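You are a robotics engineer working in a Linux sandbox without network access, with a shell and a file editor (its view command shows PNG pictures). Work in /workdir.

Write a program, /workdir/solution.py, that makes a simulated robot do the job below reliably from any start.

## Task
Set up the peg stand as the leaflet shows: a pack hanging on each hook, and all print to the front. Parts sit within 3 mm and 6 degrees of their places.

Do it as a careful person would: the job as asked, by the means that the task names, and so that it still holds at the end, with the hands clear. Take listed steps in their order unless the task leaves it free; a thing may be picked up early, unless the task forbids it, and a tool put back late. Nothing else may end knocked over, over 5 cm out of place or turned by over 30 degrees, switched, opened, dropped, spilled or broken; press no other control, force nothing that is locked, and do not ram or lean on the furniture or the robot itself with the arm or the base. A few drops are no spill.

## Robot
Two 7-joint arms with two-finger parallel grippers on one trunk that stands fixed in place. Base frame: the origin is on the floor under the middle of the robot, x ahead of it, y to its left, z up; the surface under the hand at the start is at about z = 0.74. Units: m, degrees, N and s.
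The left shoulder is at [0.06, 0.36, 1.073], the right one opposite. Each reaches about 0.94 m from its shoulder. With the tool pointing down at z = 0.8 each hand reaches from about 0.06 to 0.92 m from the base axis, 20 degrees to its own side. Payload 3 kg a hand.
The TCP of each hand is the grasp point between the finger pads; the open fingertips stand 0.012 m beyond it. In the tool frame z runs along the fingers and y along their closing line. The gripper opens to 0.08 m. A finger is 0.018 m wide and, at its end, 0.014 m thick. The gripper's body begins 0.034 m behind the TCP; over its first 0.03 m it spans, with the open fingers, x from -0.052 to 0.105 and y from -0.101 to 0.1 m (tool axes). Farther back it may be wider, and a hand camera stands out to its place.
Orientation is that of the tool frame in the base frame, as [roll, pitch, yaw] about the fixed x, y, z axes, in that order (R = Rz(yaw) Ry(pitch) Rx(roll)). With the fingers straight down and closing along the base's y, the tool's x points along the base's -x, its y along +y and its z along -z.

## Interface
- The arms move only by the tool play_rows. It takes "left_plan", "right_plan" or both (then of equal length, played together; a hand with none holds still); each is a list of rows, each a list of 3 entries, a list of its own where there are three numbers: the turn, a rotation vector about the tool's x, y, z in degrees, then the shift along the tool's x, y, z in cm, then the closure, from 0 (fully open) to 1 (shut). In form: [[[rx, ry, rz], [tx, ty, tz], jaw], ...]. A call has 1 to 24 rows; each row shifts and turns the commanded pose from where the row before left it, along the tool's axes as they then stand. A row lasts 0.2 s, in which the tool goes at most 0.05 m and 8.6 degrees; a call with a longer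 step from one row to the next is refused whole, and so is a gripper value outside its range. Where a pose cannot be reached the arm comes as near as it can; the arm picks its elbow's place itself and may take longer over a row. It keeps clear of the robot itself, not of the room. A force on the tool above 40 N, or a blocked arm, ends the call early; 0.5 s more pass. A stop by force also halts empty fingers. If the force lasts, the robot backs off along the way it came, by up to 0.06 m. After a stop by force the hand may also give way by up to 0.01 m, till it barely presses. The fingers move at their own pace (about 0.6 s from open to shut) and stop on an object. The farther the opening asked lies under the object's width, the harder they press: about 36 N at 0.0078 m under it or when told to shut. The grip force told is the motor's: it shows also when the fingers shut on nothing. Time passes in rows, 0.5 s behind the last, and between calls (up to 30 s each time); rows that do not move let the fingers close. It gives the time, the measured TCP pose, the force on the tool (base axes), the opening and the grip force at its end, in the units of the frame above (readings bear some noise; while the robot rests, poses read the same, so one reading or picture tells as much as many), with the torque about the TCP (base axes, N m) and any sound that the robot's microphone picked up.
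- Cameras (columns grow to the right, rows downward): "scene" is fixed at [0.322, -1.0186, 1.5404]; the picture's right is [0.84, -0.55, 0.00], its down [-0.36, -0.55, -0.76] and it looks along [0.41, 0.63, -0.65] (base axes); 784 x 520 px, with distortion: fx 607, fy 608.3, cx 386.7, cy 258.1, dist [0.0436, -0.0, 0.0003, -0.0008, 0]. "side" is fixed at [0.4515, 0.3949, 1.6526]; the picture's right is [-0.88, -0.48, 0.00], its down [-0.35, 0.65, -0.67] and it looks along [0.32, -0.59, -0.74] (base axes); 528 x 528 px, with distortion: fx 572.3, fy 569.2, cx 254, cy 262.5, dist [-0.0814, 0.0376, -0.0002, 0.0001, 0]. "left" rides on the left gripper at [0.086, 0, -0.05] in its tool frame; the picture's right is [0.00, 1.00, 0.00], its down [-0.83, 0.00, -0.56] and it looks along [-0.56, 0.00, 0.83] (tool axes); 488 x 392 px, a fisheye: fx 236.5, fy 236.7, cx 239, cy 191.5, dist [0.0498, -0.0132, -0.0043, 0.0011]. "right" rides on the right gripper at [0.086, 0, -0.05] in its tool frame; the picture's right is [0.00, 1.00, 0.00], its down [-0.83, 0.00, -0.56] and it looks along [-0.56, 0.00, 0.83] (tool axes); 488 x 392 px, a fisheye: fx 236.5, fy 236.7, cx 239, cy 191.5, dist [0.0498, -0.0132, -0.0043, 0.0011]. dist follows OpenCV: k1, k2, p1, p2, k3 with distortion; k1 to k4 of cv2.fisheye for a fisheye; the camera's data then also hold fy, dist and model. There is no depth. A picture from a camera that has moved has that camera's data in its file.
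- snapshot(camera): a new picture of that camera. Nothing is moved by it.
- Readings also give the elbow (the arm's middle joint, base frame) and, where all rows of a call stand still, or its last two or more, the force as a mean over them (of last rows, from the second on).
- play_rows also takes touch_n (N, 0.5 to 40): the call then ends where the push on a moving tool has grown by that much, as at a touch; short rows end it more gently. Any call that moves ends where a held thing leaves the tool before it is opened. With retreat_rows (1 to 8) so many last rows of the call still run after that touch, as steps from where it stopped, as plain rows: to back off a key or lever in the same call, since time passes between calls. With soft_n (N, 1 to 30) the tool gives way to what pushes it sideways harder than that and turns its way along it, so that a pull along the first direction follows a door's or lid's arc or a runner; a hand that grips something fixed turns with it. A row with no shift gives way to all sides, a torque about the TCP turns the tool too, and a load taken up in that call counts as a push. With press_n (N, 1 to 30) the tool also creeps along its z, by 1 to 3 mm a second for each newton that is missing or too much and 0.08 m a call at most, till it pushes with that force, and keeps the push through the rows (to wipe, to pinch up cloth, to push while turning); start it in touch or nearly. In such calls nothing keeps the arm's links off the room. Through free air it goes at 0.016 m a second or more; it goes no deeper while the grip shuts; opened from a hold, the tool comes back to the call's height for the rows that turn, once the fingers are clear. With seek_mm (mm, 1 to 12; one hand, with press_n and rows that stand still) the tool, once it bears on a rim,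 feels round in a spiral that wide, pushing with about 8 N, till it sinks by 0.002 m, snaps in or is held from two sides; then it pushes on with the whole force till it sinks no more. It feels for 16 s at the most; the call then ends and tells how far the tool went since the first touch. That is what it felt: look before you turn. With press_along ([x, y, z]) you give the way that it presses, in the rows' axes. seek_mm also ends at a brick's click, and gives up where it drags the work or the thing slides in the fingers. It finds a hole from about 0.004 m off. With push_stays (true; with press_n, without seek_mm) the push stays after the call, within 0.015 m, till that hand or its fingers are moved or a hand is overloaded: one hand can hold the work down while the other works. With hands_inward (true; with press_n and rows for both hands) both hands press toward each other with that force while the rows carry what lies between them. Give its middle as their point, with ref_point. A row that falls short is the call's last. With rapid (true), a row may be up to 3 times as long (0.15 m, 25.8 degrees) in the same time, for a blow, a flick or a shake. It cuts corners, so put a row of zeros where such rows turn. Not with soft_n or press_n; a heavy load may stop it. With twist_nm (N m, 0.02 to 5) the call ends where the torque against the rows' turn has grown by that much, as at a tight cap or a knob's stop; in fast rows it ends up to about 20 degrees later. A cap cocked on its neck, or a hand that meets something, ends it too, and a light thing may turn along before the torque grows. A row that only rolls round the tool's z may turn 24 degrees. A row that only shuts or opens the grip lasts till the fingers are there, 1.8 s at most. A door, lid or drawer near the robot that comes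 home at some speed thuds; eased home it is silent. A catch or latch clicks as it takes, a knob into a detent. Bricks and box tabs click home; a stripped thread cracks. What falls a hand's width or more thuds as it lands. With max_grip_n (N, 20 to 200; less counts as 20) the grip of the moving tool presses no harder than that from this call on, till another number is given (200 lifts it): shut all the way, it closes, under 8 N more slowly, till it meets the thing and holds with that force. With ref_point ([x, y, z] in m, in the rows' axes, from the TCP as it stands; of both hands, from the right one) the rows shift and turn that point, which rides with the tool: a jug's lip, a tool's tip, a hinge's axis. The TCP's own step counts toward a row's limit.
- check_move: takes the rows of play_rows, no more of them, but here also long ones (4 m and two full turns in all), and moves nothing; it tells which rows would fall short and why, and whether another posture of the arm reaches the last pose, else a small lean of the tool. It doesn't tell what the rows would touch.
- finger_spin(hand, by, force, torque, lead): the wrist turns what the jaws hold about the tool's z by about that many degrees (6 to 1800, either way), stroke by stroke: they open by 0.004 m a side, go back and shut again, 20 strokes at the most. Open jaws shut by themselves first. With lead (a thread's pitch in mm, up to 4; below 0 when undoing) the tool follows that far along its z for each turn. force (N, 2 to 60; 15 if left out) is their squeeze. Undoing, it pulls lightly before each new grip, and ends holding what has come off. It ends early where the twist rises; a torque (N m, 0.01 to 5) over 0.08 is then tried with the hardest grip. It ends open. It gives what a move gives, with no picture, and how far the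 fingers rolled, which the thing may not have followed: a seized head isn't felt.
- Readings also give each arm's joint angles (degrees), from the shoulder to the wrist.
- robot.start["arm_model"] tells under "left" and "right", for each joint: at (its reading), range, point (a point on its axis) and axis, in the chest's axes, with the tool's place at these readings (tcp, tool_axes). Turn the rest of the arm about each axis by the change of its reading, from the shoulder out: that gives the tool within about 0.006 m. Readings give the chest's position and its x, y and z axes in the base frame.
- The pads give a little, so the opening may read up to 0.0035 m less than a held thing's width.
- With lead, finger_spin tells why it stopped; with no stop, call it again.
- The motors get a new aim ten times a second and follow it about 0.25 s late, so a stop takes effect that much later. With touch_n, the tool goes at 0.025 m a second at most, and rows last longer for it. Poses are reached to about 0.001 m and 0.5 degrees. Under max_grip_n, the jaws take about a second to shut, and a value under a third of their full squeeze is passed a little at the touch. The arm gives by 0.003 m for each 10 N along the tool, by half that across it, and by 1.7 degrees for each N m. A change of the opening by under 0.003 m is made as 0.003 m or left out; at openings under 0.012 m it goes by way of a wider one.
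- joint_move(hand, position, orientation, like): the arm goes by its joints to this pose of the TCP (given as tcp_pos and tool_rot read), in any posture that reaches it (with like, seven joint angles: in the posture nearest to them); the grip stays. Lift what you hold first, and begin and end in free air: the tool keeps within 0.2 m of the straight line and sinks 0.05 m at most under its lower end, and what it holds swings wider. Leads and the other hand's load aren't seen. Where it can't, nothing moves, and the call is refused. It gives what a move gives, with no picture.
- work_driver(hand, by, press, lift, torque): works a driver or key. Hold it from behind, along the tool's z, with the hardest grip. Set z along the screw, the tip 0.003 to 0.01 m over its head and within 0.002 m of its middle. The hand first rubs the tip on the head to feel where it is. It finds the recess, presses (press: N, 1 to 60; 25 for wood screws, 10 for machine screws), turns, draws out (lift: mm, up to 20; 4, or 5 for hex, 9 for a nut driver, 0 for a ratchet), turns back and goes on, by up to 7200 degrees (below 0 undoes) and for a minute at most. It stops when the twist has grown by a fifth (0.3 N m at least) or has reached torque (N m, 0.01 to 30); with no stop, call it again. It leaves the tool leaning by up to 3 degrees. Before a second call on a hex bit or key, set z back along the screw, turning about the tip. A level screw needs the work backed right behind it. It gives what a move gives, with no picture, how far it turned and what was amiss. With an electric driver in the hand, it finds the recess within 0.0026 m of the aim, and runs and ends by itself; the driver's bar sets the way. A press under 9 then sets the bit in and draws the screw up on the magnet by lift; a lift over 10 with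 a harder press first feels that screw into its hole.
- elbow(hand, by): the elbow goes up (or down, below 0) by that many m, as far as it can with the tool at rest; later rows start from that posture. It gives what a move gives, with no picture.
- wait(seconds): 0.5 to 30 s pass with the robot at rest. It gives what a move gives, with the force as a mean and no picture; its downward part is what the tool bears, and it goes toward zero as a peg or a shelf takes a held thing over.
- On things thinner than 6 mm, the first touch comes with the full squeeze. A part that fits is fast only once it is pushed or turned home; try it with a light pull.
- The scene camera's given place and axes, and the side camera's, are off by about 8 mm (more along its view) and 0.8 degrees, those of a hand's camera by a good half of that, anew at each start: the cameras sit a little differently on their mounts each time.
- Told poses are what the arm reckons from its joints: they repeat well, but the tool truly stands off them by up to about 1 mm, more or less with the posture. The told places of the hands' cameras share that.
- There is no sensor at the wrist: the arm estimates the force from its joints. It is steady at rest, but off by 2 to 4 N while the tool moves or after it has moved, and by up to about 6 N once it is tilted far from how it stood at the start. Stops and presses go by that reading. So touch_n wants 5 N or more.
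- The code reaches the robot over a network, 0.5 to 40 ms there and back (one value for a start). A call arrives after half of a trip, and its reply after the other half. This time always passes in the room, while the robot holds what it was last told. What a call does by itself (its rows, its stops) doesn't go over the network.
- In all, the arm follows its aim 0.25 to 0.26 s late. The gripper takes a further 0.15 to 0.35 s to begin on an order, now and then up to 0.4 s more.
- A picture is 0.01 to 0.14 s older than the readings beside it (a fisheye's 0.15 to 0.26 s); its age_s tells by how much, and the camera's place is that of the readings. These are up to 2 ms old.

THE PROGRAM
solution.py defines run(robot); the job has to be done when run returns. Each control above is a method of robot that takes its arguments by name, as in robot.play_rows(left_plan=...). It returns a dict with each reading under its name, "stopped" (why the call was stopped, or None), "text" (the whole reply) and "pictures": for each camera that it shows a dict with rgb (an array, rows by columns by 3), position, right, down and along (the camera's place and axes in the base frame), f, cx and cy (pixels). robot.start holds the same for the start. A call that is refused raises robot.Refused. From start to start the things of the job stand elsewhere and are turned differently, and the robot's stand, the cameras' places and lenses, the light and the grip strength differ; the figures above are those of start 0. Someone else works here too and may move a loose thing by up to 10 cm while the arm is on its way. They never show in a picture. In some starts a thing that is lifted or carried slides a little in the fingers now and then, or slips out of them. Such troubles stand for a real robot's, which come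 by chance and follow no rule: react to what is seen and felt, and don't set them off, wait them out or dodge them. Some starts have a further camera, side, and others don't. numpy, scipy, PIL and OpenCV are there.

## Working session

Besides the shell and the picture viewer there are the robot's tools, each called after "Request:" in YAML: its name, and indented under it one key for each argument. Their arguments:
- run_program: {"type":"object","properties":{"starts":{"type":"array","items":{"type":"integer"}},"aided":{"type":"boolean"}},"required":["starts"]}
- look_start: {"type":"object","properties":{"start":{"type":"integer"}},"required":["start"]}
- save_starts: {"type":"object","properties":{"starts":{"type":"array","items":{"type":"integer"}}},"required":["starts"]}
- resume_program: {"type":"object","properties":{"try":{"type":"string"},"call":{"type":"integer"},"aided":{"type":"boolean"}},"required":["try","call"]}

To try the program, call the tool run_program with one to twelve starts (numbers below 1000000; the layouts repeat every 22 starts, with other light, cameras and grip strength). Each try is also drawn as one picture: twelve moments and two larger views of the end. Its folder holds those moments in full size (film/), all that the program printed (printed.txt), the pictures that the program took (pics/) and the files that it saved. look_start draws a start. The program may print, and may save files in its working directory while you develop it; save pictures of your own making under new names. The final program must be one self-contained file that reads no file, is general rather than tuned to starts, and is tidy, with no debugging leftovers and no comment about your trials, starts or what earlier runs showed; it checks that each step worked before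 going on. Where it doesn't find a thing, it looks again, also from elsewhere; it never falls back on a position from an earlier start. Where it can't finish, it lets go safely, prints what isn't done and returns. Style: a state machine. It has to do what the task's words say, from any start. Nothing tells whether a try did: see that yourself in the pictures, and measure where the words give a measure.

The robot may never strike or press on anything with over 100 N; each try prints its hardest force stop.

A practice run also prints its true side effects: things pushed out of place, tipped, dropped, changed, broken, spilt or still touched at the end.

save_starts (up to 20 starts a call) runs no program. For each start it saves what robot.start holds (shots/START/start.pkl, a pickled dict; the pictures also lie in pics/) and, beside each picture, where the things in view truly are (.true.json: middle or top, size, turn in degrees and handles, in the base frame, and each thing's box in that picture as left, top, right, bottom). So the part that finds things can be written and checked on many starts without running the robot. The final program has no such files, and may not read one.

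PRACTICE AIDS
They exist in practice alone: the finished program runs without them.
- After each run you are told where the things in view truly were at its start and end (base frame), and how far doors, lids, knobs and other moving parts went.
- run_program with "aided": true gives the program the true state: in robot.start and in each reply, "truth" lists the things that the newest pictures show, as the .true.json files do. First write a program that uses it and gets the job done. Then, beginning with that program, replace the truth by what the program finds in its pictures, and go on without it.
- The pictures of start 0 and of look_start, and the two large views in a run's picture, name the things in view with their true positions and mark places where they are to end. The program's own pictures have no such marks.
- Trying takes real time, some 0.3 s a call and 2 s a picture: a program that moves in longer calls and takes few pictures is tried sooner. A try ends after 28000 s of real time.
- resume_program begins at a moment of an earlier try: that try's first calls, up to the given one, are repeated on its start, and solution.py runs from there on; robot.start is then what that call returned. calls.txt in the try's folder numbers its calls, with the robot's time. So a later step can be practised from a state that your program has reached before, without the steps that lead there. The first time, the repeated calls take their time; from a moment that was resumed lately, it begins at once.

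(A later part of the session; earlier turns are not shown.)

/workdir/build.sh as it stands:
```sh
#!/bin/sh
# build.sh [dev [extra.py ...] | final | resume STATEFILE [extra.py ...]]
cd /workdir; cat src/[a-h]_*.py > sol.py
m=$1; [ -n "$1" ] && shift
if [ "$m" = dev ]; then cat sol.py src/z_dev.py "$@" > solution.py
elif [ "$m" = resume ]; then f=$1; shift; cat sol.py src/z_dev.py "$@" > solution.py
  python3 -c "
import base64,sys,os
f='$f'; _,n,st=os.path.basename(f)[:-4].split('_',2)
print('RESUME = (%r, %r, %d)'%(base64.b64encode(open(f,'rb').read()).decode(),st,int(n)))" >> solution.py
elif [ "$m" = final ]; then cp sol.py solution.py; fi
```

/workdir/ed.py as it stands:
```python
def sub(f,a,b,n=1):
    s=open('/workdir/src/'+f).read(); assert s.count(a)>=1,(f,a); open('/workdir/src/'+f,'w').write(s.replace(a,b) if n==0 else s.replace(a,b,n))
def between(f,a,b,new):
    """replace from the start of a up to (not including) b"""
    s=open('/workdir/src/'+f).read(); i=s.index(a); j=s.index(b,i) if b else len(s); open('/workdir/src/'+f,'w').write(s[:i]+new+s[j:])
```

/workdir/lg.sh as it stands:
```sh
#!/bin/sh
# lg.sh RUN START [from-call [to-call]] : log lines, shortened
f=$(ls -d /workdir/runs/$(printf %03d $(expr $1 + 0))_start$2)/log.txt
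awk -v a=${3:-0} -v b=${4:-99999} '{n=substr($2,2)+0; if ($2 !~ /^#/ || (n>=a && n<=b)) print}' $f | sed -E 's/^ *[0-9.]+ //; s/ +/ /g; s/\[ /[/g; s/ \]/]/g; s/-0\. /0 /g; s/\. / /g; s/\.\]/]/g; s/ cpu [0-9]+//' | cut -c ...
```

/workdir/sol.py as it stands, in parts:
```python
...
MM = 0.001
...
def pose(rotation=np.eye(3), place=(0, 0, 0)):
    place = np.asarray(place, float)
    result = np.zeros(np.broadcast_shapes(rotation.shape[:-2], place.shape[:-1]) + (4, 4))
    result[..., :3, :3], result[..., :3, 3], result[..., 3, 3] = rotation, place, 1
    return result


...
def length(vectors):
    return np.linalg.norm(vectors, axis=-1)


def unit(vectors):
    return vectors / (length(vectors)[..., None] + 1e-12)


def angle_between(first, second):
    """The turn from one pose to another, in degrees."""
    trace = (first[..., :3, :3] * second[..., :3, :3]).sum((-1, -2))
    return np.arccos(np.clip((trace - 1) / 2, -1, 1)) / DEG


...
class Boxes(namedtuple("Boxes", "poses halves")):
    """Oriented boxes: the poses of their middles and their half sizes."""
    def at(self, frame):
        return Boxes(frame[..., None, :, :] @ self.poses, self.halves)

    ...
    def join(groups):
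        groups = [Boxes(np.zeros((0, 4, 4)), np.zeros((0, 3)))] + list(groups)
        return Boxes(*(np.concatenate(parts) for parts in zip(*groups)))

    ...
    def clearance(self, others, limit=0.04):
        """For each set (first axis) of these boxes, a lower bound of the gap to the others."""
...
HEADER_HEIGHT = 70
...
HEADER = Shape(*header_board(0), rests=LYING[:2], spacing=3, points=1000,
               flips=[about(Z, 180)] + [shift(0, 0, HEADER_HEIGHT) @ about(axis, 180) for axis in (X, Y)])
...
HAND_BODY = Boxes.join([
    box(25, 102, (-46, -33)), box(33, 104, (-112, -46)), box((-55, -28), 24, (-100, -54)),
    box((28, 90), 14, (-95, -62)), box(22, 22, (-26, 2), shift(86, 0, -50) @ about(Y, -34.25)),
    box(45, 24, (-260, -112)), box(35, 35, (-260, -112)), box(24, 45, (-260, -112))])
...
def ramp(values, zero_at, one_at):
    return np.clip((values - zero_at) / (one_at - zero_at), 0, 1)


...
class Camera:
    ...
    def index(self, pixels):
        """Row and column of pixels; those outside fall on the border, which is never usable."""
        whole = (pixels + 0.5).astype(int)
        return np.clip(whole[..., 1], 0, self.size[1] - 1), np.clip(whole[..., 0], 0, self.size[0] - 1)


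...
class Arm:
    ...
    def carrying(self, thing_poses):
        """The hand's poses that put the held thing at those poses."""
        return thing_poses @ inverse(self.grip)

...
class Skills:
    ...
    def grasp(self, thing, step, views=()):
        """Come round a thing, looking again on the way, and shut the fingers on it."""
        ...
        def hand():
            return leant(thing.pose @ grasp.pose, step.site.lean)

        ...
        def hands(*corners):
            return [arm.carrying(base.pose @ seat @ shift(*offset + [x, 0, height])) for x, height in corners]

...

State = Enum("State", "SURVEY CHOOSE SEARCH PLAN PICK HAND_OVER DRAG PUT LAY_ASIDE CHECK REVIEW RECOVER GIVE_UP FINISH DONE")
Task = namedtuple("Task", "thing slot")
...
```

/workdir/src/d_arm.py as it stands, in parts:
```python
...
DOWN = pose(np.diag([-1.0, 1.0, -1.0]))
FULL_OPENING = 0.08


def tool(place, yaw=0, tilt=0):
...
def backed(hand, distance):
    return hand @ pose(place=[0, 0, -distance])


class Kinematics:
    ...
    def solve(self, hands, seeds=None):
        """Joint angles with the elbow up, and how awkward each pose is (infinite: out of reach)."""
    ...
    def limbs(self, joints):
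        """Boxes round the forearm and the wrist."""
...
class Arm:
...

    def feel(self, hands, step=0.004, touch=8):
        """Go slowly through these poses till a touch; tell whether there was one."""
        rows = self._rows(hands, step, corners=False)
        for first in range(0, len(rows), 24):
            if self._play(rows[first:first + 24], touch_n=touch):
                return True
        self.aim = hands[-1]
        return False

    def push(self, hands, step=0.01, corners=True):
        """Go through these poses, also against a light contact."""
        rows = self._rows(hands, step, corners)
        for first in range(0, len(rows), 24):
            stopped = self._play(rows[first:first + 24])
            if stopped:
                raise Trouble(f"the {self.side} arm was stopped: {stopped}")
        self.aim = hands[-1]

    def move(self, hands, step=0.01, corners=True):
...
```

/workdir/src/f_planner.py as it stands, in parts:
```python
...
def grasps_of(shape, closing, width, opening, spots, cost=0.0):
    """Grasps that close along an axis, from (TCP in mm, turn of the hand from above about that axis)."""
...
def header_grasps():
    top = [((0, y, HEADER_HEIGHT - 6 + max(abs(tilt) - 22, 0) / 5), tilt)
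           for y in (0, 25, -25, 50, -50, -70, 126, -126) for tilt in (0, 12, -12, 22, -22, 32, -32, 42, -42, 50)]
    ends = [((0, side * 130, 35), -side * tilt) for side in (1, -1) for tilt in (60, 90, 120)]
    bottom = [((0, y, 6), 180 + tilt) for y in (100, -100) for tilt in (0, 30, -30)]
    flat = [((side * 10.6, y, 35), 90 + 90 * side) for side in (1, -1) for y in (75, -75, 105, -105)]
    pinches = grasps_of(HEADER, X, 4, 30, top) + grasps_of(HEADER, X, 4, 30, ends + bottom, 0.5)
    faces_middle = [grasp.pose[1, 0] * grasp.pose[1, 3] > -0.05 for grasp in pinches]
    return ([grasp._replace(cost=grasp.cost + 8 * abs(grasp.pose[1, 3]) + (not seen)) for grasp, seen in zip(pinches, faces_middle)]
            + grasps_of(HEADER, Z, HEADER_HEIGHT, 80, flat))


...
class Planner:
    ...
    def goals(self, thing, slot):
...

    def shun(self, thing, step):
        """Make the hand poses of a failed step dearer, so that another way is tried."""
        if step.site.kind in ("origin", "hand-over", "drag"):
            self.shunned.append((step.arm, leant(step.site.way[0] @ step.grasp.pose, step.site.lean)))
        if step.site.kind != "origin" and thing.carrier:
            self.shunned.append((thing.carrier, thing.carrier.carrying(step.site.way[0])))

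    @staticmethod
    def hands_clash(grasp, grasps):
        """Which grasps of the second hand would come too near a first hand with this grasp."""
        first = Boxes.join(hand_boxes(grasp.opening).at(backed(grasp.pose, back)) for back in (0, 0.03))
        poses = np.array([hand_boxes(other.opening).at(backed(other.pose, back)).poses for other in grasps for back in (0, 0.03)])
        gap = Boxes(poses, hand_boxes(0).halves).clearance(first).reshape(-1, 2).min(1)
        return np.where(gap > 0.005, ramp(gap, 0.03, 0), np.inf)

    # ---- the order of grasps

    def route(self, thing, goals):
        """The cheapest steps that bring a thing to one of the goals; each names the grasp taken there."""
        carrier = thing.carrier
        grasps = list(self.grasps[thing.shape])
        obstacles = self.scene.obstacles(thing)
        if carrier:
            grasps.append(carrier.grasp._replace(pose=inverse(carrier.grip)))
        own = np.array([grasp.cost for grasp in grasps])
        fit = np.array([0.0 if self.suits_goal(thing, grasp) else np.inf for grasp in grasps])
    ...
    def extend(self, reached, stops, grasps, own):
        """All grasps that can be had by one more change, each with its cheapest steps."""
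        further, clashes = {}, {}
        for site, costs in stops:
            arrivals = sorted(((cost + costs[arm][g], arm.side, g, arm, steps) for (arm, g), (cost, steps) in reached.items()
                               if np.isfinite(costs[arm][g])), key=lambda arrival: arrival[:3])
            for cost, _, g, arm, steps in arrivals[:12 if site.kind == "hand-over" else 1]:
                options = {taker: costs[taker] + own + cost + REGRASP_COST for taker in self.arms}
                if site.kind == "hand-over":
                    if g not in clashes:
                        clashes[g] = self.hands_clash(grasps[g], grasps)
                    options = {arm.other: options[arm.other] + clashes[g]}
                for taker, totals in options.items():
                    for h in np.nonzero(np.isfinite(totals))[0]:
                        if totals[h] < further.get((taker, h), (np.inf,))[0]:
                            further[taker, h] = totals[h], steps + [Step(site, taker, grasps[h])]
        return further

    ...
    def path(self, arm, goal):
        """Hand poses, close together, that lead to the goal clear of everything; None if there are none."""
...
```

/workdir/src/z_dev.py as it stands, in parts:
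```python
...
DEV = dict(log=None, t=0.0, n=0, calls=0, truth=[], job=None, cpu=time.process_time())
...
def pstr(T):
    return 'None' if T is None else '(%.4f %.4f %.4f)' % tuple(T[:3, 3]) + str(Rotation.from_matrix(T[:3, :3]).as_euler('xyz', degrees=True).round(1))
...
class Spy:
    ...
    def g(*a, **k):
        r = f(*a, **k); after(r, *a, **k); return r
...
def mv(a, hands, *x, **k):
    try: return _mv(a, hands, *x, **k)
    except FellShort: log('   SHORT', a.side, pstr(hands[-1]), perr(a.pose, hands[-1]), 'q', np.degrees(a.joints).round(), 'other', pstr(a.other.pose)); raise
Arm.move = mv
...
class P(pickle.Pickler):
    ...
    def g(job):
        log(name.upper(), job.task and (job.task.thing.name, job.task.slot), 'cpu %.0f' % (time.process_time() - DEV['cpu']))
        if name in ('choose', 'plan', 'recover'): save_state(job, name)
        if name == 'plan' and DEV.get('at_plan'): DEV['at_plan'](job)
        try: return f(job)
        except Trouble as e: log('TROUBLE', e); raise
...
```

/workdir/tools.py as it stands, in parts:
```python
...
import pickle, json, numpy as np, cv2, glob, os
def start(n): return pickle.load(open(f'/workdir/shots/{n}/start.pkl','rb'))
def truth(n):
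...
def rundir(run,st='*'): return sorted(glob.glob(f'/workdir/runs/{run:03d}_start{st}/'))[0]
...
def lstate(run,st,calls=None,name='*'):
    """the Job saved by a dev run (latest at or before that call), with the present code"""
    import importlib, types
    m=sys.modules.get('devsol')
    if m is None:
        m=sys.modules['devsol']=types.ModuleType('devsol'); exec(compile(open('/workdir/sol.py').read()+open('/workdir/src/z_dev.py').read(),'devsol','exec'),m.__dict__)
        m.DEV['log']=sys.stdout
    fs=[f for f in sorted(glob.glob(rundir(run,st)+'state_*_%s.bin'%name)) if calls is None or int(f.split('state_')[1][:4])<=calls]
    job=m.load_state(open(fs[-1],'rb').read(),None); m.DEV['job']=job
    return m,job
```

```bash
cd /workdir && cat > tmp/e.py <<'EOF'
import sys; sys.path.insert(0,'/workdir')
from ed import *
sub('f_planner.py','''    flat = [((side * 10.6, y, 35), 90 + 90 * side) for side in (1, -1) for y in (75, -75, 105, -105)]
''','''    flat, shallow = ([((side * height, y, 35), 90 + 90 * side) for side in (1, -1) for y in (75, -75, 105, -105)]
                     for height in (10.6, 11.5))
''')
sub('f_planner.py','''grasps_of(HEADER, Z, HEADER_HEIGHT, 80, flat))''','''grasps_of(HEADER, Z, HEADER_HEIGHT, 80, flat) + grasps_of(HEADER, Z, HEADER_HEIGHT, 80, shallow, 1))''')
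sub('z_dev.py',"        snd = [","        DEV['text'] = r['text']\n        snd = [")
sub('z_dev.py',"'other', pstr(a.other.pose)); raise","'other', pstr(a.other.pose), [l[:300] for l in DEV['text'].split('\\n') if 'row' in l or 'reach' in l]); raise")
EOF
python3 tmp/e.py && ./build.sh && cat > tmp/t.py <<'EOF'
import sys,time; sys.path.insert(0,'/workdir')
from tools import *
for c in (731,750):
    m,job=lstate(22,35,c,'plan'); h=job.scene.header; job.planner.route(h,job.planner.goals(h,None))
print(len(job.planner.grasps[m.HEADER]),[round(g.cost,2) for g in job.planner.grasps[m.HEADER] if g.width>.06][::8])
m,job=lstate(22,35,823,'plan'); h=job.scene.header; s=job.planner.route(h,job.planner.goals(h,None))[0]; a=job.skills.left
print(m.pstr(a.pose),np.degrees(a.joints))
for p in job.planner.path(a,a.carrying(s.site.way[0])): print(m.pstr(p))
EOF
python3 tmp/t.py | cut -c1-260; ls runs/022_start35 | grep -v -E '^v|state' ; sed -n 824,829p runs/022_start35/calls.txt
```

```text
   0.0 #0    route origin lean0 right z[ -12 -105   35] from[-100    0    0] cam[ 0 10  0] | hand-over (0.6200 0.0753 0.9153)[-0. 45. 90.] left x[  0 126  64] from[  0 -21  98] cam[ 0 10  2] | hand-over (0.6200 0.0300 0.8250)[ 0.  0. 90.] right x[  0 -25  64] 
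   0.0 #0    route origin lean0 right z[ -12 -105   35] from[-100    0    0] cam[ 0 10  0] | hand-over (0.6200 0.0753 0.9153)[-0. 45. 90.] left x[  0 126  64] from[  0 -21  98] cam[ 0 10  2] | hand-over (0.6200 0.0300 0.8250)[ 0.  0. 90.] right x[  0 -25  64] 
166 [np.float64(0.65), np.float64(0.65), np.float64(2.0), np.float64(2.0)]
   0.0 #0    route hand-over (0.6200 0.1000 0.9050)[0. 0. 0.] right x[  0 -50  66] from[  0 -53  85] cam[0 8 5] | posts lean0 right 
(0.4939 0.0300 0.8893)[-179.6  -12.   179.7] [ 15.7  20.1  20.3 120.5   0.4  50.2  34.9]
(0.5087 0.0529 0.8987)[-178.7  -10.2  168.9]
(0.5235 0.0758 0.9081)[-178.4   -8.6  158.3]
(0.5383 0.0987 0.9175)[-178.7   -7.4  147.7]
(0.5531 0.1215 0.9269)[-179.3   -6.7  137.2]
(0.5679 0.1444 0.9363)[-180.    -6.6  126.7]
(0.5827 0.1673 0.9456)[179.4  -7.  116.2]
(0.5975 0.1902 0.9550)[179.1  -7.9 105.7]
(0.6123 0.2131 0.9644)[179.2  -9.2  95.3]
(0.6197 0.2245 0.9691)[179.5 -10.   90.1]
calls.txt
film
film.png
log.txt
pics
printed.txt
solution.py
824 1425.3 s play_rows
825 1426.1 s play_rows
826 1431.8 s joint_move
827 1435.9 s play_rows
828 1440.4 s play_rows
829 1441.1 s play_rows
```

```bash
cd /workdir && cat > tmp/e.py <<'EOF'
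import sys; sys.path.insert(0,'/workdir')
from ed import *
sub('d_arm.py','''                return True
        self.aim = hands[-1]
''','''                return True
        self._arrive(hands[-1])
''')
sub('d_arm.py','''was stopped: {stopped}")
        self.aim = hands[-1]
''','''was stopped: {stopped}")
        self._arrive(hands[-1])
''')
sub('d_arm.py','''    def feel(self, hands''','''    def _arrive(self, goal):
        """Later rows start from the goal, unless the arm fell short of it."""
        is_reached = length(goal[:3, 3] - self.pose[:3, 3]) < 8 * MM and angle_between(goal, self.pose) < 5
        self.aim = goal if is_reached else self.pose

    def feel(self, hands''')
EOF
python3 tmp/e.py && ./build.sh && cat > tmp/t.py <<'EOF'
import sys,time,re,io; sys.path.insert(0,'/workdir')
from tools import *
for run,st in ((22,35),(21,36),(21,38),(21,41),(21,34),(21,39)):
    L=open(rundir(run,st)+'log.txt').readlines()
    for i,l in enumerate(L):
        w=l.split()
        if len(w)>2 and w[2]=='HAND_OVER':
            c=int(w[1][1:]); res=next((x for x in L[i+1:] if 'TROUBLE' in x or ' PLAN' in x),'')
            nxt=int(res.split()[1][1:])
            try: m,job=lstate(run,st,nxt,'recover' if 'TROUBLE' in res else 'plan')
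            except Exception as e: print(e); continue
            s=job.step; T=s.site.way[0]
            m,j0=lstate(run,st,c,'plan'); th=j0.task.thing; g=th.carrier
            hg=g.carrying(T); ht=m.backed(T@s.grasp.pose,0.03); t=g.other
            (qg,),_=g.kinematics.solve(hg[None]); (qt,),_=t.kinematics.solve(ht[None])
            lg=g.kinematics.limbs(qg[None]); lt=t.kinematics.limbs(qt[None])
            G=m.Boxes.join([m.HAND_BODY.at(hg),m.Boxes(lg.poses[0],lg.halves)])
            print(run,st,c,th.name,g.side,'limb gap %.0f'%(1e3*lt.clearance(G)[0]),'hand gap %.0f'%(1e3*m.HAND_BODY.at(ht).clearance(G)[0]),res[res.index('#'):].strip()[:70], [x[x.index('SHORT'):][:120] for x in L[i+1:i+30] if 'SHORT' in x and int(x.split()[1][1:])<=nxt][:1])
EOF
python3 tmp/t.py | cut -c1-260
```

```text
22 35 785 header right limb gap 24 hand gap 40 #807 PLAN ('header', None) cpu 56 []
22 35 807 header left limb gap -63 hand gap -30 #816 TROUBLE the right arm can't get to where it is needed ['SHORT right (0.6574 0.0297 0.9464)[179.2  12.4  -0.4] [  2.  -33.7  11.6   0.1  -0.5 -11.8] q [ -15.   69.   78.   74.  ']
22 35 823 header left limb gap 40 hand gap -23 #827 TROUBLE the left arm can't get to where it is needed ['SHORT left (0.6197 0.2245 0.9691)[179.5 -10.   90.1] [ -0.4   1.2 -40.    0.2  -0.3  -0.1] q [ -6.  18.  23. 119. -22.  ']
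22 35 832 header left limb gap 40 hand gap -31 #856 PLAN ('header', None) cpu 71 []
21 36 402 header left limb gap 40 hand gap 17 #424 PLAN ('header', None) cpu 67 []
21 36 476 header right limb gap 18 hand gap 40 #498 PLAN ('header', None) cpu 99 []
21 36 498 header left limb gap -81 hand gap -11 #507 TROUBLE the right arm can't get to where it is needed ['SHORT right (0.6459 0.0304 0.9485)[-179.8    0.1    0.1] [  4.5 -35.3  10.4   1.3   1.4 -12.8] q [ -22.   75.   88.   86']
21 36 513 header left limb gap 40 hand gap 1 #517 TROUBLE the left arm can't get to where it is needed ['SHORT left (0.6299 0.2168 0.9691)[-179.8    0.2   90.1] [ -0.5  -0.2 -41.    0.   -0.3   0.1] q [  0.  18.  15. 119.  -6']
21 36 522 header left limb gap 40 hand gap -9 #545 PLAN ('header', None) cpu 110 []
21 38 495 header left limb gap 40 hand gap 10 #517 PLAN ('header', None) cpu 86 []
21 38 549 header right limb gap 40 hand gap 40 #572 PLAN ('header', None) cpu 110 []
21 38 572 header left limb gap -68 hand gap -12 #585 TROUBLE the right arm can't get to where it is needed ['SHORT right (0.6425 0.0309 0.9459)[179.6  12.7  -0.1] [  1.1 -13.2   4.1  -0.3  -0.1  -3.3] q [ -12.   74.   83.   72.  ']
21 38 592 header left limb gap 40 hand gap 11 #596 TROUBLE the left arm can't get to where it is needed ['SHORT left (0.6293 0.2267 0.9695)[-180.     0.    90.2] [  1.   -0.1 -41.5   0.1   0.1  -0.2] q [ 18.  17.  -5. 119.   2']
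21 38 601 header left limb gap 40 hand gap -20 #624 PLAN ('header', None) cpu 121 []
21 41 858 header left limb gap 40 hand gap 17 #880 PLAN ('header', None) cpu 185 []
21 41 919 header right limb gap 40 hand gap 40 #942 PLAN ('header', None) cpu 216 []
21 41 942 header left limb gap -81 hand gap -12 #953 TROUBLE the right arm can't get to where it is needed ['SHORT right (0.6506 0.0317 0.9493)[179.8   0.4   0.2] [  4.1 -40.4  12.8   1.6   1.1 -14.4] q [ -21.   65.   78.   86.  ']
21 41 959 header left limb gap 40 hand gap 11 #962 TROUBLE the left arm can't get to where it is needed ['SHORT left (0.6244 0.2265 0.9674)[179.7   0.2  90.1] [ -0.1  -0.9 -39.7   0.3  -0.2  -0.3] q [-11.  18.  25. 120. -11.  ']
21 41 968 header left limb gap 40 hand gap -20 #992 PLAN ('header', None) cpu 228 []
21 34 581 header left limb gap 40 hand gap 15 #587 TROUBLE the header has slid in the fingers []
21 34 592 header left limb gap 40 hand gap 24 #615 PLAN ('header', None) cpu 110 []
21 34 708 header right limb gap 40 hand gap 40 #730 PLAN ('header', None) cpu 147 []
21 34 730 header left limb gap 25 hand gap -7 #754 PLAN ('header', None) cpu 155 []
21 39 353 hook right limb gap 40 hand gap 40 #377 PLAN ('hook', 0) cpu 84 []
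21 39 377 hook left limb gap 40 hand gap 40 #400 TROUBLE the fingers didn't get hold of the hook []
21 39 407 hook left limb gap 40 hand gap 28 #429 TROUBLE the fingers didn't get hold of the hook []
21 39 493 hook right limb gap -1 hand gap 40 #516 PLAN ('hook', 0) cpu 139 []
21 39 516 hook left limb gap 40 hand gap 40 #540 PLAN ('hook', 0) cpu 150 []
21 39 570 hook right limb gap 6 hand gap 40 #592 PLAN ('hook', 0) cpu 189 []
21 39 1284 header left limb gap 40 hand gap 14 #1306 PLAN ('header', None) cpu 300 []
```

```bash
cd /workdir && cat > tmp/e.py <<'EOF'
import sys; sys.path.insert(0,'/workdir')
from ed import *
sub('f_planner.py','''    # ---- the order of grasps
''','''    @staticmethod
    def forearm_gaps(giver, hand, hands):
        """How near the middles of the two forearms come, for each of these poses of the second hand."""
        forearms = []
        for arm, poses in ((giver, hand[None]), (giver.other, hands)):
            wrists = backed(poses, WRIST_TO_TCP)[:, :3, 3]
            forearms.append(wrists + np.multiply.outer([0, 0.1, 0.2, 0.3], unit(arm.kinematics.shoulder + 0.15 * Z - wrists)))
        return length(forearms[0][:, None] - forearms[1]).min((0, 1))

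    # ---- the order of grasps
''')
sub('d_arm.py','0.207','WRIST_TO_TCP',0)
sub('d_arm.py','FULL_OPENING = 0.08\n','FULL_OPENING = 0.08\nWRIST_TO_TCP = 0.207\n')
EOF
python3 tmp/e.py && ./build.sh && sed -i "s/'hand gap %.0f'%(1e3\*m.HAND_BODY.at(ht).clearance(G)\[0\])/'proxy %.0f'%(1e3*m.Planner.forearm_gaps(g,hg,ht[None])[0])/; s/, \[x\[x.index('SHORT').*/)/" tmp/t.py && python3 tmp/t.py | cut -c1-100
```

```text
22 35 785 header right limb gap 24 proxy 385 #807 PLAN ('header', None) cpu 56
22 35 807 header left limb gap -63 proxy 100 #816 TROUBLE the right arm can't get to where it is nee
22 35 823 header left limb gap 40 proxy 264 #827 TROUBLE the left arm can't get to where it is neede
22 35 832 header left limb gap 40 proxy 263 #856 PLAN ('header', None) cpu 71
21 36 402 header left limb gap 40 proxy 329 #424 PLAN ('header', None) cpu 67
21 36 476 header right limb gap 18 proxy 408 #498 PLAN ('header', None) cpu 99
21 36 498 header left limb gap -81 proxy 97 #507 TROUBLE the right arm can't get to where it is need
21 36 513 header left limb gap 40 proxy 302 #517 TROUBLE the left arm can't get to where it is neede
21 36 522 header left limb gap 40 proxy 302 #545 PLAN ('header', None) cpu 110
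21 38 495 header left limb gap 40 proxy 310 #517 PLAN ('header', None) cpu 86
21 38 549 header right limb gap 40 proxy 408 #572 PLAN ('header', None) cpu 110
21 38 572 header left limb gap -68 proxy 113 #585 TROUBLE the right arm can't get to where it is nee
21 38 592 header left limb gap 40 proxy 312 #596 TROUBLE the left arm can't get to where it is neede
21 38 601 header left limb gap 40 proxy 276 #624 PLAN ('header', None) cpu 121
21 41 858 header left limb gap 40 proxy 328 #880 PLAN ('header', None) cpu 185
21 41 919 header right limb gap 40 proxy 408 #942 PLAN ('header', None) cpu 216
21 41 942 header left limb gap -81 proxy 97 #953 TROUBLE the right arm can't get to where it is need
21 41 959 header left limb gap 40 proxy 312 #962 TROUBLE the left arm can't get to where it is neede
21 41 968 header left limb gap 40 proxy 276 #992 PLAN ('header', None) cpu 228
21 34 581 header left limb gap 40 proxy 328 #587 TROUBLE the header has slid in the fingers
21 34 592 header left limb gap 40 proxy 349 #615 PLAN ('header', None) cpu 110
21 34 708 header right limb gap 40 proxy 372 #730 PLAN ('header', None) cpu 147
21 34 730 header left limb gap 25 proxy 213 #754 PLAN ('header', None) cpu 155
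21 39 353 hook right limb gap 40 proxy 376 #377 PLAN ('hook', 0) cpu 84
21 39 377 hook left limb gap 40 proxy 401 #400 TROUBLE the fingers didn't get hold of the hook
21 39 407 hook left limb gap 40 proxy 379 #429 TROUBLE the fingers didn't get hold of the hook
21 39 493 hook right limb gap -1 proxy 349 #516 PLAN ('hook', 0) cpu 139
21 39 516 hook left limb gap 40 proxy 401 #540 PLAN ('hook', 0) cpu 150
21 39 570 hook right limb gap 6 proxy 403 #592 PLAN ('hook', 0) cpu 189
21 39 1284 header left limb gap 40 proxy 327 #1306 PLAN ('header', None) cpu 300
```

```bash
cd /workdir && cat > tmp/e.py <<'EOF'
import sys; sys.path.insert(0,'/workdir')
from ed import *
sub('f_planner.py','''                    options = {arm.other: options[arm.other] + clashes[g]}
''','''                    hands = site.way[0] @ grips
                    options = {arm.other: options[arm.other] + clashes[g] + self.arms_clash(arm, hands[g], hands)}
''')
sub('f_planner.py','''        further, clashes = {}, {}
''','''        further, clashes, grips = {}, {}, np.array([grasp.pose for grasp in grasps])
''')
sub('f_planner.py','''    def forearm_gaps(giver, hand, hands):
        """How near the middles of the two forearms come, for each of these poses of the second hand."""''','''    def arms_clash(giver, hand, hands):
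        """What it costs that the forearms come near each other, for each of these poses of the second hand."""''')
sub('f_planner.py','''        return length(forearms[0][:, None] - forearms[1]).min((0, 1))''','''        return 8 * ramp(length(forearms[0][:, None] - forearms[1]).min((0, 1)), 0.21, 0.14)''')
EOF
python3 tmp/e.py && ./build.sh dev && cat > tmp/t.py <<'EOF'
import sys,time; sys.path.insert(0,'/workdir')
from tools import *
for c in (770,807):
    m,job=lstate(22,35,c,'plan'); h=job.scene.header; t0=time.time(); job.planner.route(h,job.planner.goals(h,None)); print(time.time()-t0)
EOF
python3 tmp/t.py | cut -c1-420
```

```text
   0.0 #0    route origin lean0 right z[ -11 -105   35] from[-100    0    0] cam[ 0 10  0] | hand-over (0.6200 0.0753 0.9153)[-0. 45. 90.] left x[  0 126  64] from[  0 -21  98] cam[ 0 10  2] | hand-over (0.6200 0.1000 0.9050)[0. 0. 0.] right x[  0 -50  68] from[  0 -67  74] cam[0 7 7] | posts lean0 right 
15.288366079330444
   0.0 #0    route hand-over (0.6200 0.1000 0.9050)[0. 0. 0.] right x[  0 -50  68] from[  0 -67  74] cam[0 7 7] | posts lean0 right 
8.945382595062256
```

Request:
run_program:
  starts: [42,43,44,45,46,47,48,49,50,51,52,53]
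  aided: true

```text
start 42: the program ran to its end; ended at 542 s after 375 calls; force stops 0; side effects: none; picture: runs/023_start42/film.png
truly, at the start (base frame, m): display hook middle [0.68, 0.215, 0.785], turned -90.0 degrees; pack of hair pins middle [0.741, -0.567, 0.793], turned 63.0 degrees; display hook middle [0.68, 0.15, 0.785], turned -90.0 degrees; pack of hair ties middle [0.759, -0.429, 0.793], turned -60.0 degrees; display hook middle [0.68, 0.085, 0.785], turned -90.0 degrees; pack of hair clips middle [0.579, -0.56, 0.793], turned 25.0 degrees; header board middle [0.845, 0.18, 0.781], turned -90.0 degrees; peg stand frame middle [0.76, -0.15, 0.848], turned -90.0 degrees
truly, at the end (base frame, m): display hook middle [0.77, -0.065, 0.899], turned -90.0 degrees; pack of hair pins middle [0.765, -0.066, 0.839], turned -90.0 degrees; display hook middle [0.77, -0.15, 0.899], turned -90.0 degrees; pack of hair ties middle [0.764, -0.15, 0.839], turned -90.0 degrees; display hook middle [0.77, -0.235, 0.899], turned -90.0 degrees; pack of hair clips middle [0.765, -0.235, 0.839], turned -90.0 degrees; header board middle [0.8, -0.15, 0.975], turned -90.0 degrees
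The stand is set up.

start 43: the program ran to its end; ended at 561 s after 393 calls; force stops 0; side effects: none; picture: runs/023_start43/film.png
truly, at the start (base frame, m): display hook middle [0.68, 0.115, 0.785], turned -90.0 degrees; pack of hair pins middle [0.597, -0.341, 0.793], turned 137.0 degrees; display hook middle [0.68, 0.05, 0.785], turned -90.0 degrees; pack of hair ties middle [0.704, -0.606, 0.793], turned 13.0 degrees; display hook middle [0.68, -0.015, 0.785], turned -90.0 degrees; pack of hair clips middle [0.649, -0.486, 0.793], turned 163.0 degrees; header board middle [0.845, 0.08, 0.781], turned -90.0 degrees; peg stand frame middle [0.76, -0.25, 0.848], turned -90.0 degrees
truly, at the end (base frame, m): display hook middle [0.77, -0.165, 0.899], turned -90.0 degrees; pack of hair pins middle [0.765, -0.165, 0.839], turned -90.0 degrees; display hook middle [0.77, -0.25, 0.899], turned -90.0 degrees; pack of hair ties middle [0.765, -0.25, 0.839], turned -90.0 degrees; display hook middle [0.77, -0.334, 0.899], turned -90.0 degrees; pack of hair clips middle [0.766, -0.334, 0.839], turned -90.0 degrees; header board middle [0.802, -0.25, 0.975], turned -90.0 degrees
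The stand is set up.

start 44: the program ran to its end; ended at 790 s after 548 calls; force stops 0; side effects: none; picture: runs/023_start44/film.png
truly, at the start (base frame, m): display hook middle [0.68, 0.065, 0.785], turned -90.0 degrees; pack of hair pins middle [0.715, -0.726, 0.793], turned 155.0 degrees; display hook middle [0.68, 0.0, 0.785], turned -90.0 degrees; pack of hair ties middle [0.612, -0.349, 0.793], turned 72.0 degrees; display hook middle [0.68, -0.065, 0.785], turned -90.0 degrees; pack of hair clips middle [0.688, -0.574, 0.793], turned 31.0 degrees; header board middle [0.845, 0.03, 0.781], turned -90.0 degrees; peg stand frame middle [0.76, -0.3, 0.848], turned -90.0 degrees
truly, at the end (base frame, m): display hook middle [0.77, -0.214, 0.899], turned -90.0 degrees; pack of hair pins middle [0.767, -0.214, 0.839], turned -90.0 degrees; display hook middle [0.77, -0.3, 0.899], turned -90.0 degrees; pack of hair ties middle [0.765, -0.3, 0.839], turned -90.0 degrees; display hook middle [0.77, -0.385, 0.899], turned -90.0 degrees; pack of hair clips middle [0.766, -0.385, 0.839], turned -90.0 degrees; header board middle [0.8, -0.3, 0.975], turned -90.0 degrees
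PUT: the yellow pack slipped out of the fingers
PUT: the header doesn't go into its slots
PICK: the header has moved
The stand is set up.

start 45: the program ran to its end; ended at 662 s after 420 calls; force stops 0; side effects: none; picture: runs/023_start45/film.png
truly, at the start (base frame, m): display hook middle [0.68, 0.215, 0.785], turned -90.0 degrees; pack of hair pins middle [0.662, -0.374, 0.793], turned 126.0 degrees; display hook middle [0.68, 0.15, 0.785], turned -90.0 degrees; pack of hair ties middle [0.639, -0.136, 0.793], turned -110.0 degrees; display hook middle [0.68, 0.085, 0.785], turned -90.0 degrees; pack of hair clips middle [0.812, -0.442, 0.793], turned 36.0 degrees; header board middle [0.845, 0.18, 0.781], turned -90.0 degrees; peg stand frame middle [0.76, -0.15, 0.848], turned -90.0 degrees
truly, at the end (base frame, m): display hook middle [0.77, -0.065, 0.899], turned -90.0 degrees; pack of hair pins middle [0.765, -0.065, 0.839], turned -90.0 degrees; display hook middle [0.77, -0.149, 0.899], turned -90.0 degrees; pack of hair ties middle [0.765, -0.149, 0.839], turned -90.0 degrees; display hook middle [0.77, -0.236, 0.9], turned -90.0 degrees; pack of hair clips middle [0.631, -0.431, 0.793], turned 120.0 degrees; header board middle [0.845, 0.18, 0.781], turned -90.0 degrees
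PUT: something has been moved
Not in place: hook, yellow pack, header

start 46: the program ran to its end; ended at 1148 s after 766 calls; force stops 0; side effects: none; picture: runs/023_start46/film.png
truly, at the start (base frame, m): display hook middle [0.68, 0.065, 0.785], turned -90.0 degrees; pack of hair pins middle [0.65, -0.561, 0.793], turned 9.0 degrees; display hook middle [0.68, 0.0, 0.785], turned -90.0 degrees; pack of hair ties middle [0.565, -0.737, 0.793], turned -123.0 degrees; display hook middle [0.68, -0.065, 0.785], turned -90.0 degrees; pack of hair clips middle [0.654, -0.625, 0.793], turned -23.0 degrees; header board middle [0.845, 0.03, 0.781], turned -90.0 degrees; peg stand frame middle [0.76, -0.3, 0.848], turned -90.0 degrees
truly, at the end (base frame, m): display hook middle [0.769, -0.215, 0.899], turned -90.0 degrees; pack of hair pins middle [0.764, -0.215, 0.839], turned -90.0 degrees; display hook middle [0.769, -0.3, 0.899], turned -90.0 degrees; pack of hair ties middle [0.764, -0.3, 0.839], turned -91.0 degrees; display hook middle [0.768, -0.385, 0.899], turned -90.0 degrees; pack of hair clips middle [0.764, -0.385, 0.839], turned -91.0 degrees; header board middle [0.799, -0.3, 0.975], turned -91.0 degrees
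PUT: the header doesn't go into its slots
PUT: the header doesn't go into its slots
PUT: the header doesn't go into its slots
PICK: the header has moved
PUT: something has been moved
The stand is set up.

start 47: the program ran to its end; ended at 635 s after 447 calls; force stops 0; side effects: none; picture: runs/023_start47/film.png
truly, at the start (base frame, m): display hook middle [0.68, 0.115, 0.785], turned -90.0 degrees; pack of hair pins middle [0.646, -0.611, 0.793], turned 96.0 degrees; display hook middle [0.68, 0.05, 0.785], turned -90.0 degrees; pack of hair ties middle [0.71, -0.507, 0.793], turned -129.0 degrees; display hook middle [0.68, -0.015, 0.785], turned -90.0 degrees; pack of hair clips middle [0.587, -0.475, 0.793], turned -23.0 degrees; header board middle [0.845, 0.08, 0.781], turned -90.0 degrees; peg stand frame middle [0.76, -0.25, 0.848], turned -90.0 degrees
truly, at the end (base frame, m): display hook middle [0.77, -0.166, 0.899], turned -90.0 degrees; pack of hair pins middle [0.765, -0.166, 0.839], turned -90.0 degrees; display hook middle [0.77, -0.25, 0.899], turned -90.0 degrees; pack of hair ties middle [0.765, -0.25, 0.839], turned -90.0 degrees; display hook middle [0.77, -0.335, 0.899], turned -90.0 degrees; pack of hair clips middle [0.766, -0.335, 0.839], turned -91.0 degrees; header board middle [0.8, -0.25, 0.975], turned -90.0 degrees
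The stand is set up.

start 48: the program ran to its end; ended at 840 s after 641 calls; force stops 0; side effects: none; picture: runs/023_start48/film.png
truly, at the start (base frame, m): display hook middle [0.68, 0.065, 0.785], turned -90.0 degrees; pack of hair pins middle [0.669, -0.555, 0.793], turned 117.0 degrees; display hook middle [0.68, 0.0, 0.785], turned -90.0 degrees; pack of hair ties middle [0.807, -0.551, 0.793], turned 17.0 degrees; display hook middle [0.68, -0.065, 0.785], turned -90.0 degrees; pack of hair clips middle [0.637, -0.329, 0.793], turned -2.0 degrees; header board middle [0.845, 0.03, 0.781], turned -90.0 degrees; peg stand frame middle [0.76, -0.3, 0.848], turned -90.0 degrees
truly, at the end (base frame, m): display hook middle [0.769, -0.215, 0.899], turned -91.0 degrees; pack of hair pins middle [0.764, -0.215, 0.839], turned -91.0 degrees; display hook middle [0.768, -0.301, 0.899], turned -91.0 degrees; pack of hair ties middle [0.764, -0.301, 0.839], turned -90.0 degrees; display hook middle [0.767, -0.385, 0.899], turned -91.0 degrees; pack of hair clips middle [0.762, -0.385, 0.839], turned -91.0 degrees; header board middle [0.798, -0.302, 0.975], turned -91.0 degrees
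PUT: the header doesn't go into its slots
PUT: the header doesn't go into its slots
PUT: the header doesn't go into its slots
The stand is set up.

start 49: the program ran to its end; ended at 464 s after 272 calls; force stops 0; side effects: ps hook0 on the floor; picture: runs/023_start49/film.png
truly, at the start (base frame, m): display hook middle [0.68, 0.115, 0.785], turned -90.0 degrees; pack of hair pins middle [0.731, -0.783, 0.793], turned -157.0 degrees; display hook middle [0.68, 0.05, 0.785], turned -90.0 degrees; pack of hair ties middle [0.6, -0.489, 0.793], turned -150.0 degrees; display hook middle [0.68, -0.015, 0.785], turned -90.0 degrees; pack of hair clips middle [0.77, -0.531, 0.793], turned 116.0 degrees; header board middle [0.845, 0.08, 0.781], turned -90.0 degrees; peg stand frame middle [0.76, -0.25, 0.848], turned -90.0 degrees
truly, at the end (base frame, m): display hook middle [0.525, -0.196, 0.01], turned 175.0 degrees; pack of hair pins middle [0.731, -0.783, 0.793], turned -157.0 degrees; display hook middle [0.77, -0.25, 0.9], turned -90.0 degrees; pack of hair ties middle [0.6, -0.489, 0.793], turned -150.0 degrees; display hook middle [0.77, -0.334, 0.9], turned -90.0 degrees; pack of hair clips middle [0.77, -0.531, 0.793], turned 116.0 degrees; header board middle [0.845, 0.08, 0.781], turned -90.0 degrees
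PUT: the hook slipped out of the fingers
Not in place: hook, red pack, blue pack, yellow pack, header

start 50: the program ran to its end; ended at 565 s after 401 calls; force stops 0; side effects: none; picture: runs/023_start50/film.png
truly, at the start (base frame, m): display hook middle [0.68, 0.115, 0.785], turned -90.0 degrees; pack of hair pins middle [0.787, -0.565, 0.793], turned -45.0 degrees; display hook middle [0.68, 0.05, 0.785], turned -90.0 degrees; pack of hair ties middle [0.773, -0.684, 0.793], turned -175.0 degrees; display hook middle [0.68, -0.015, 0.785], turned -90.0 degrees; pack of hair clips middle [0.611, -0.417, 0.793], turned -54.0 degrees; header board middle [0.845, 0.08, 0.781], turned -90.0 degrees; peg stand frame middle [0.76, -0.25, 0.848], turned -90.0 degrees
truly, at the end (base frame, m): display hook middle [0.77, -0.165, 0.899], turned -90.0 degrees; pack of hair pins middle [0.764, -0.165, 0.839], turned -90.0 degrees; display hook middle [0.77, -0.25, 0.899], turned -90.0 degrees; pack of hair ties middle [0.765, -0.25, 0.839], turned -90.0 degrees; display hook middle [0.77, -0.336, 0.899], turned -90.0 degrees; pack of hair clips middle [0.766, -0.335, 0.839], turned -90.0 degrees; header board middle [0.8, -0.25, 0.975], turned -90.0 degrees
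The stand is set up.

start 51: the program ran to its end; ended at 580 s after 400 calls; force stops 0; side effects: none; picture: runs/023_start51/film.png
truly, at the start (base frame, m): display hook middle [0.68, 0.115, 0.785], turned -90.0 degrees; pack of hair pins middle [0.817, -0.567, 0.793], turned -58.0 degrees; display hook middle [0.68, 0.05, 0.785], turned -90.0 degrees; pack of hair ties middle [0.692, -0.638, 0.793], turned -70.0 degrees; display hook middle [0.68, -0.015, 0.785], turned -90.0 degrees; pack of hair clips middle [0.719, -0.525, 0.793], turned -113.0 degrees; header board middle [0.845, 0.08, 0.781], turned -90.0 degrees; peg stand frame middle [0.76, -0.25, 0.848], turned -90.0 degrees
truly, at the end (base frame, m): display hook middle [0.77, -0.165, 0.899], turned -90.0 degrees; pack of hair pins middle [0.765, -0.165, 0.839], turned -90.0 degrees; display hook middle [0.77, -0.251, 0.899], turned -90.0 degrees; pack of hair ties middle [0.766, -0.251, 0.839], turned -90.0 degrees; display hook middle [0.77, -0.334, 0.899], turned -90.0 degrees; pack of hair clips middle [0.766, -0.335, 0.839], turned -90.0 degrees; header board middle [0.8, -0.25, 0.975], turned -90.0 degrees
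The stand is set up.

start 52: the program ran to its end; ended at 633 s after 433 calls; force stops 0; side effects: none; picture: runs/023_start52/film.png
truly, at the start (base frame, m): display hook middle [0.68, 0.215, 0.785], turned -90.0 degrees; pack of hair pins middle [0.804, -0.52, 0.793], turned -131.0 degrees; display hook middle [0.68, 0.15, 0.785], turned -90.0 degrees; pack of hair ties middle [0.616, -0.091, 0.793], turned -146.0 degrees; display hook middle [0.68, 0.085, 0.785], turned -90.0 degrees; pack of hair clips middle [0.881, -0.31, 0.793], turned 105.0 degrees; header board middle [0.845, 0.18, 0.781], turned -90.0 degrees; peg stand frame middle [0.76, -0.15, 0.848], turned -90.0 degrees
truly, at the end (base frame, m): display hook middle [0.77, -0.065, 0.899], turned -90.0 degrees; pack of hair pins middle [0.764, -0.065, 0.839], turned -90.0 degrees; display hook middle [0.77, -0.149, 0.899], turned -90.0 degrees; pack of hair ties middle [0.766, -0.149, 0.839], turned -90.0 degrees; display hook middle [0.77, -0.235, 0.899], turned -90.0 degrees; pack of hair clips middle [0.764, -0.235, 0.839], turned -90.0 degrees; header board middle [0.8, -0.15, 0.975], turned -90.0 degrees
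The stand is set up.

start 53: the program ran to its end; ended at 557 s after 377 calls; force stops 0; side effects: none; picture: runs/023_start53/film.png
truly, at the start (base frame, m): display hook middle [0.68, 0.115, 0.785], turned -90.0 degrees; pack of hair pins middle [0.726, -0.688, 0.793], turned 149.0 degrees; display hook middle [0.68, 0.05, 0.785], turned -90.0 degrees; pack of hair ties middle [0.726, -0.481, 0.793], turned 107.0 degrees; display hook middle [0.68, -0.015, 0.785], turned -90.0 degrees; pack of hair clips middle [0.651, -0.611, 0.793], turned -151.0 degrees; header board middle [0.845, 0.08, 0.781], turned -90.0 degrees; peg stand frame middle [0.76, -0.25, 0.848], turned -90.0 degrees
truly, at the end (base frame, m): display hook middle [0.77, -0.165, 0.899], turned -90.0 degrees; pack of hair pins middle [0.765, -0.165, 0.839], turned -90.0 degrees; display hook middle [0.77, -0.249, 0.899], turned -90.0 degrees; pack of hair ties middle [0.765, -0.249, 0.839], turned -90.0 degrees; display hook middle [0.77, -0.335, 0.899], turned -90.0 degrees; pack of hair clips middle [0.764, -0.335, 0.839], turned -90.0 degrees; header board middle [0.8, -0.25, 0.975], turned -90.0 degrees
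The stand is set up.
```

```bash
cd /workdir; ./lg.sh 23 45 | grep -n -B14 -A30 TROUBLE | cut -d- -f2- | cut -c1-170
```

```text
#248 PLAN ('yellow pack', 2)
#248 route origin lean0 right y[-1 0 80] from[-12 0 99] cam[10 0 1] | prong lean0 right 
#248 PICK ('yellow pack', 2)
#253 follow yellow pack [70] True [1.43, 1.43] moved [0.9 0.5 0.4 -0.1 -0.2 0] ERR [1.2 -0.8 0.6] yaw -0.3 tilt 0.2/0
#257 follow yellow pack [71, 70] True [1.33, 1.33] moved [-0.6 0.3 0.5 -0.2 0.1 -0.3] ERR [0.7 -0.4 1.1] yaw -0.6 tilt 0.4/0
#261 follow yellow pack [72, 71, 70] True [1.24, 1.24] moved [0 0 0 0 0 -0.1] ERR [0.7 -0.3 1] yaw -0.7 tilt 0.4/0
#263 jaws right 0 {'max_grip_n': 20} -> 0.0445 F [0.6 -0.6 1.3]
#264 PLAN ('yellow pack', 2)
#264 route prong lean0 right 
#264 PUT ('yellow pack', 2)
#271 follow yellow pack [73, 74] True [1.73, 1.75] moved [0.3 -0.8 -0.8 -0.5 -0.7 -0.2] ERR [-0.1 -0.8 -0.5] yaw -0.3 tilt 2.1/2
#271 track yellow pack [73, 74] True moved [0.1 -0.7 -0.2 -0.4 -0.5 -0.1] ERR [-0.1 -0.7 0.2] yaw -0.2 tilt 1.9/2
#271 follow hook [73, 74] False [0.28, 0.15] moved [0 0 0 0 0 0] ERR [0.3 0.6 -0.4] yaw -0.2 tilt 1.2/1
#271 LOST hook (0.8002 -0.2355 0.9052)[0.3 -1.2 -0.2]
163:#271 TROUBLE something has been moved
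#271 RECOVER ('yellow pack', 2)
#277 follow yellow pack [75, 76] True [1.76, 1.76] moved [1.3 0.1 -0.7 0.1 -1.2 -0] ERR [0.2 -0.7 0.1] yaw -0.2 tilt 3.0/2
#277 track yellow pack [75, 76] True moved [0.6 -0.8 0.1 -0.4 -0.5 0] ERR [0.1 -1.1 0.9] yaw -0.2 tilt 2.5/2
#277 CHOOSE ('yellow pack', 2)
#277 SEARCH ('yellow pack', 2)
#286 find hook [77, 78, 79] [0.38, 0.36, 0.35] None 
#286 CHOOSE ('yellow pack', 2)
#286 SEARCH ('yellow pack', 2)
#295 find hook [80, 81, 82] [0.73, 0.73, 0.67] None 
#295 CHOOSE ('yellow pack', 2)
#295 PLAN ('yellow pack', 2)
#295 route table (0.6300 -0.4300 0.7400)[0 0 -150] right 
#295 PUT ('yellow pack', 2)
#303 follow yellow pack [83, 84] True [1.92, 1.93] moved [1.1 -0.8 -0.4 -0.6 -0.6 -0.2] ERR [0.6 -0.2 -0.2] yaw 0.1 tilt 1.0/1
#303 track yellow pack [83, 84] True moved [0.5 0.1 -0.2 -0.1 -0.4 -0.1] ERR [0.3 0.2 0.1] yaw 0.2 tilt 0.5/1
#307 CHECK ('yellow pack', 2)
#311 follow yellow pack [85, 86] True [1.82, 1.83] moved [0.6 0 -0.1 0 -0.2 -0.7] ERR [-0.2 0.4 0.2] yaw -0.6 tilt 0.1/0
#319 measure frame [87, 88] met 0.65 moved [0.4 1.2 -0.4 0.1 0.2 -0.2] ERR [1.2 1.3 -0] yaw -0.2 tilt 0.1/0
#319 follow yellow pack [87, 88] True [1.92] moved [-0.8 -0.4 0.1 0 0 0] ERR [-1 0.1 0.3] yaw -0.6 tilt 0.2/0
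#319 find hook [87, 88] [] None 
#319 measure yellow pack [87, 88] met 0.87 moved [0 0.1 0 0 0 -0] ERR [-1 0.2 0.3] yaw -0.6 tilt 0.2/0
#319 measure frame [87, 88] met 0.64 moved [0.2 0 0 0 0 -0] ERR [1.3 1.3 -0] yaw -0.3 tilt 0.1/0
#319 CHOOSE ('yellow pack', 2)
#319 SEARCH ('hook', 2)
#319 SURVEY ('hook', 2)
#344 find hook [89, 90, 91, 92, 93, 94, 95, 96] [0.78] None 
#344 CHOOSE ('hook', 2)
#344 SEARCH ('hook', 2)
#344 SURVEY ('hook', 2)
#370 find hook [97, 98, 99, 100, 101, 102, 103, 104] [0.75] None 
```

```bash
cd /workdir && ./lg.sh 23 49 | grep -B8 -A8 TROUBLE | cut -c1-200
```

```text
#139 follow hook [39, 38, 37] True [1.46] moved [0.1 0.1 0.1 0.2 -0.1 0.2] ERR [0.8 0.1 0.1] yaw -0.7 tilt 0.5/1
#141 jaws right 0 {'max_grip_n': 200} -> 0.0063 F [-1.2 1.9 0.9]
#142 PLAN ('hook', 0)
#142 route bar lean0 right 
#142 PUT ('hook', 0)
#143 STOP right stopped in row 7 (right hand): the held thing left the tool; the commanded pose is now the measured one F [-2.6, 1.4, 1.0] ['heard: thud']
#144 STOP right F [-2.5, 1.5, 1.6] ['heard: thud']
#144 LOST hook (0.6976 0.0448 0.9513)[-0.2 -0.3 0]
#144 TROUBLE the hook slipped out of the fingers
#144 RECOVER ('hook', 0)
#144 CHOOSE ('hook', 0)
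#144 SEARCH ('hook', 0)
#154 find hook [40, 41, 42] [0.62, 0.61, 0.61] None 
#154 CHOOSE ('hook', 0)
#154 SEARCH ('hook', 0)
#163 find hook [43, 44, 45] [0.99, 0.93, 0.88] DIM (0.7163 -0.3500 0.7697)[-79 -20.3 69.8] ERR [-58.7 -43.8 -141.6] yaw 69.8 tilt 79.6/0
#170 find hook [43, 44, 45, 46, 47] [0.48, 0.33, 0.31] None 
```

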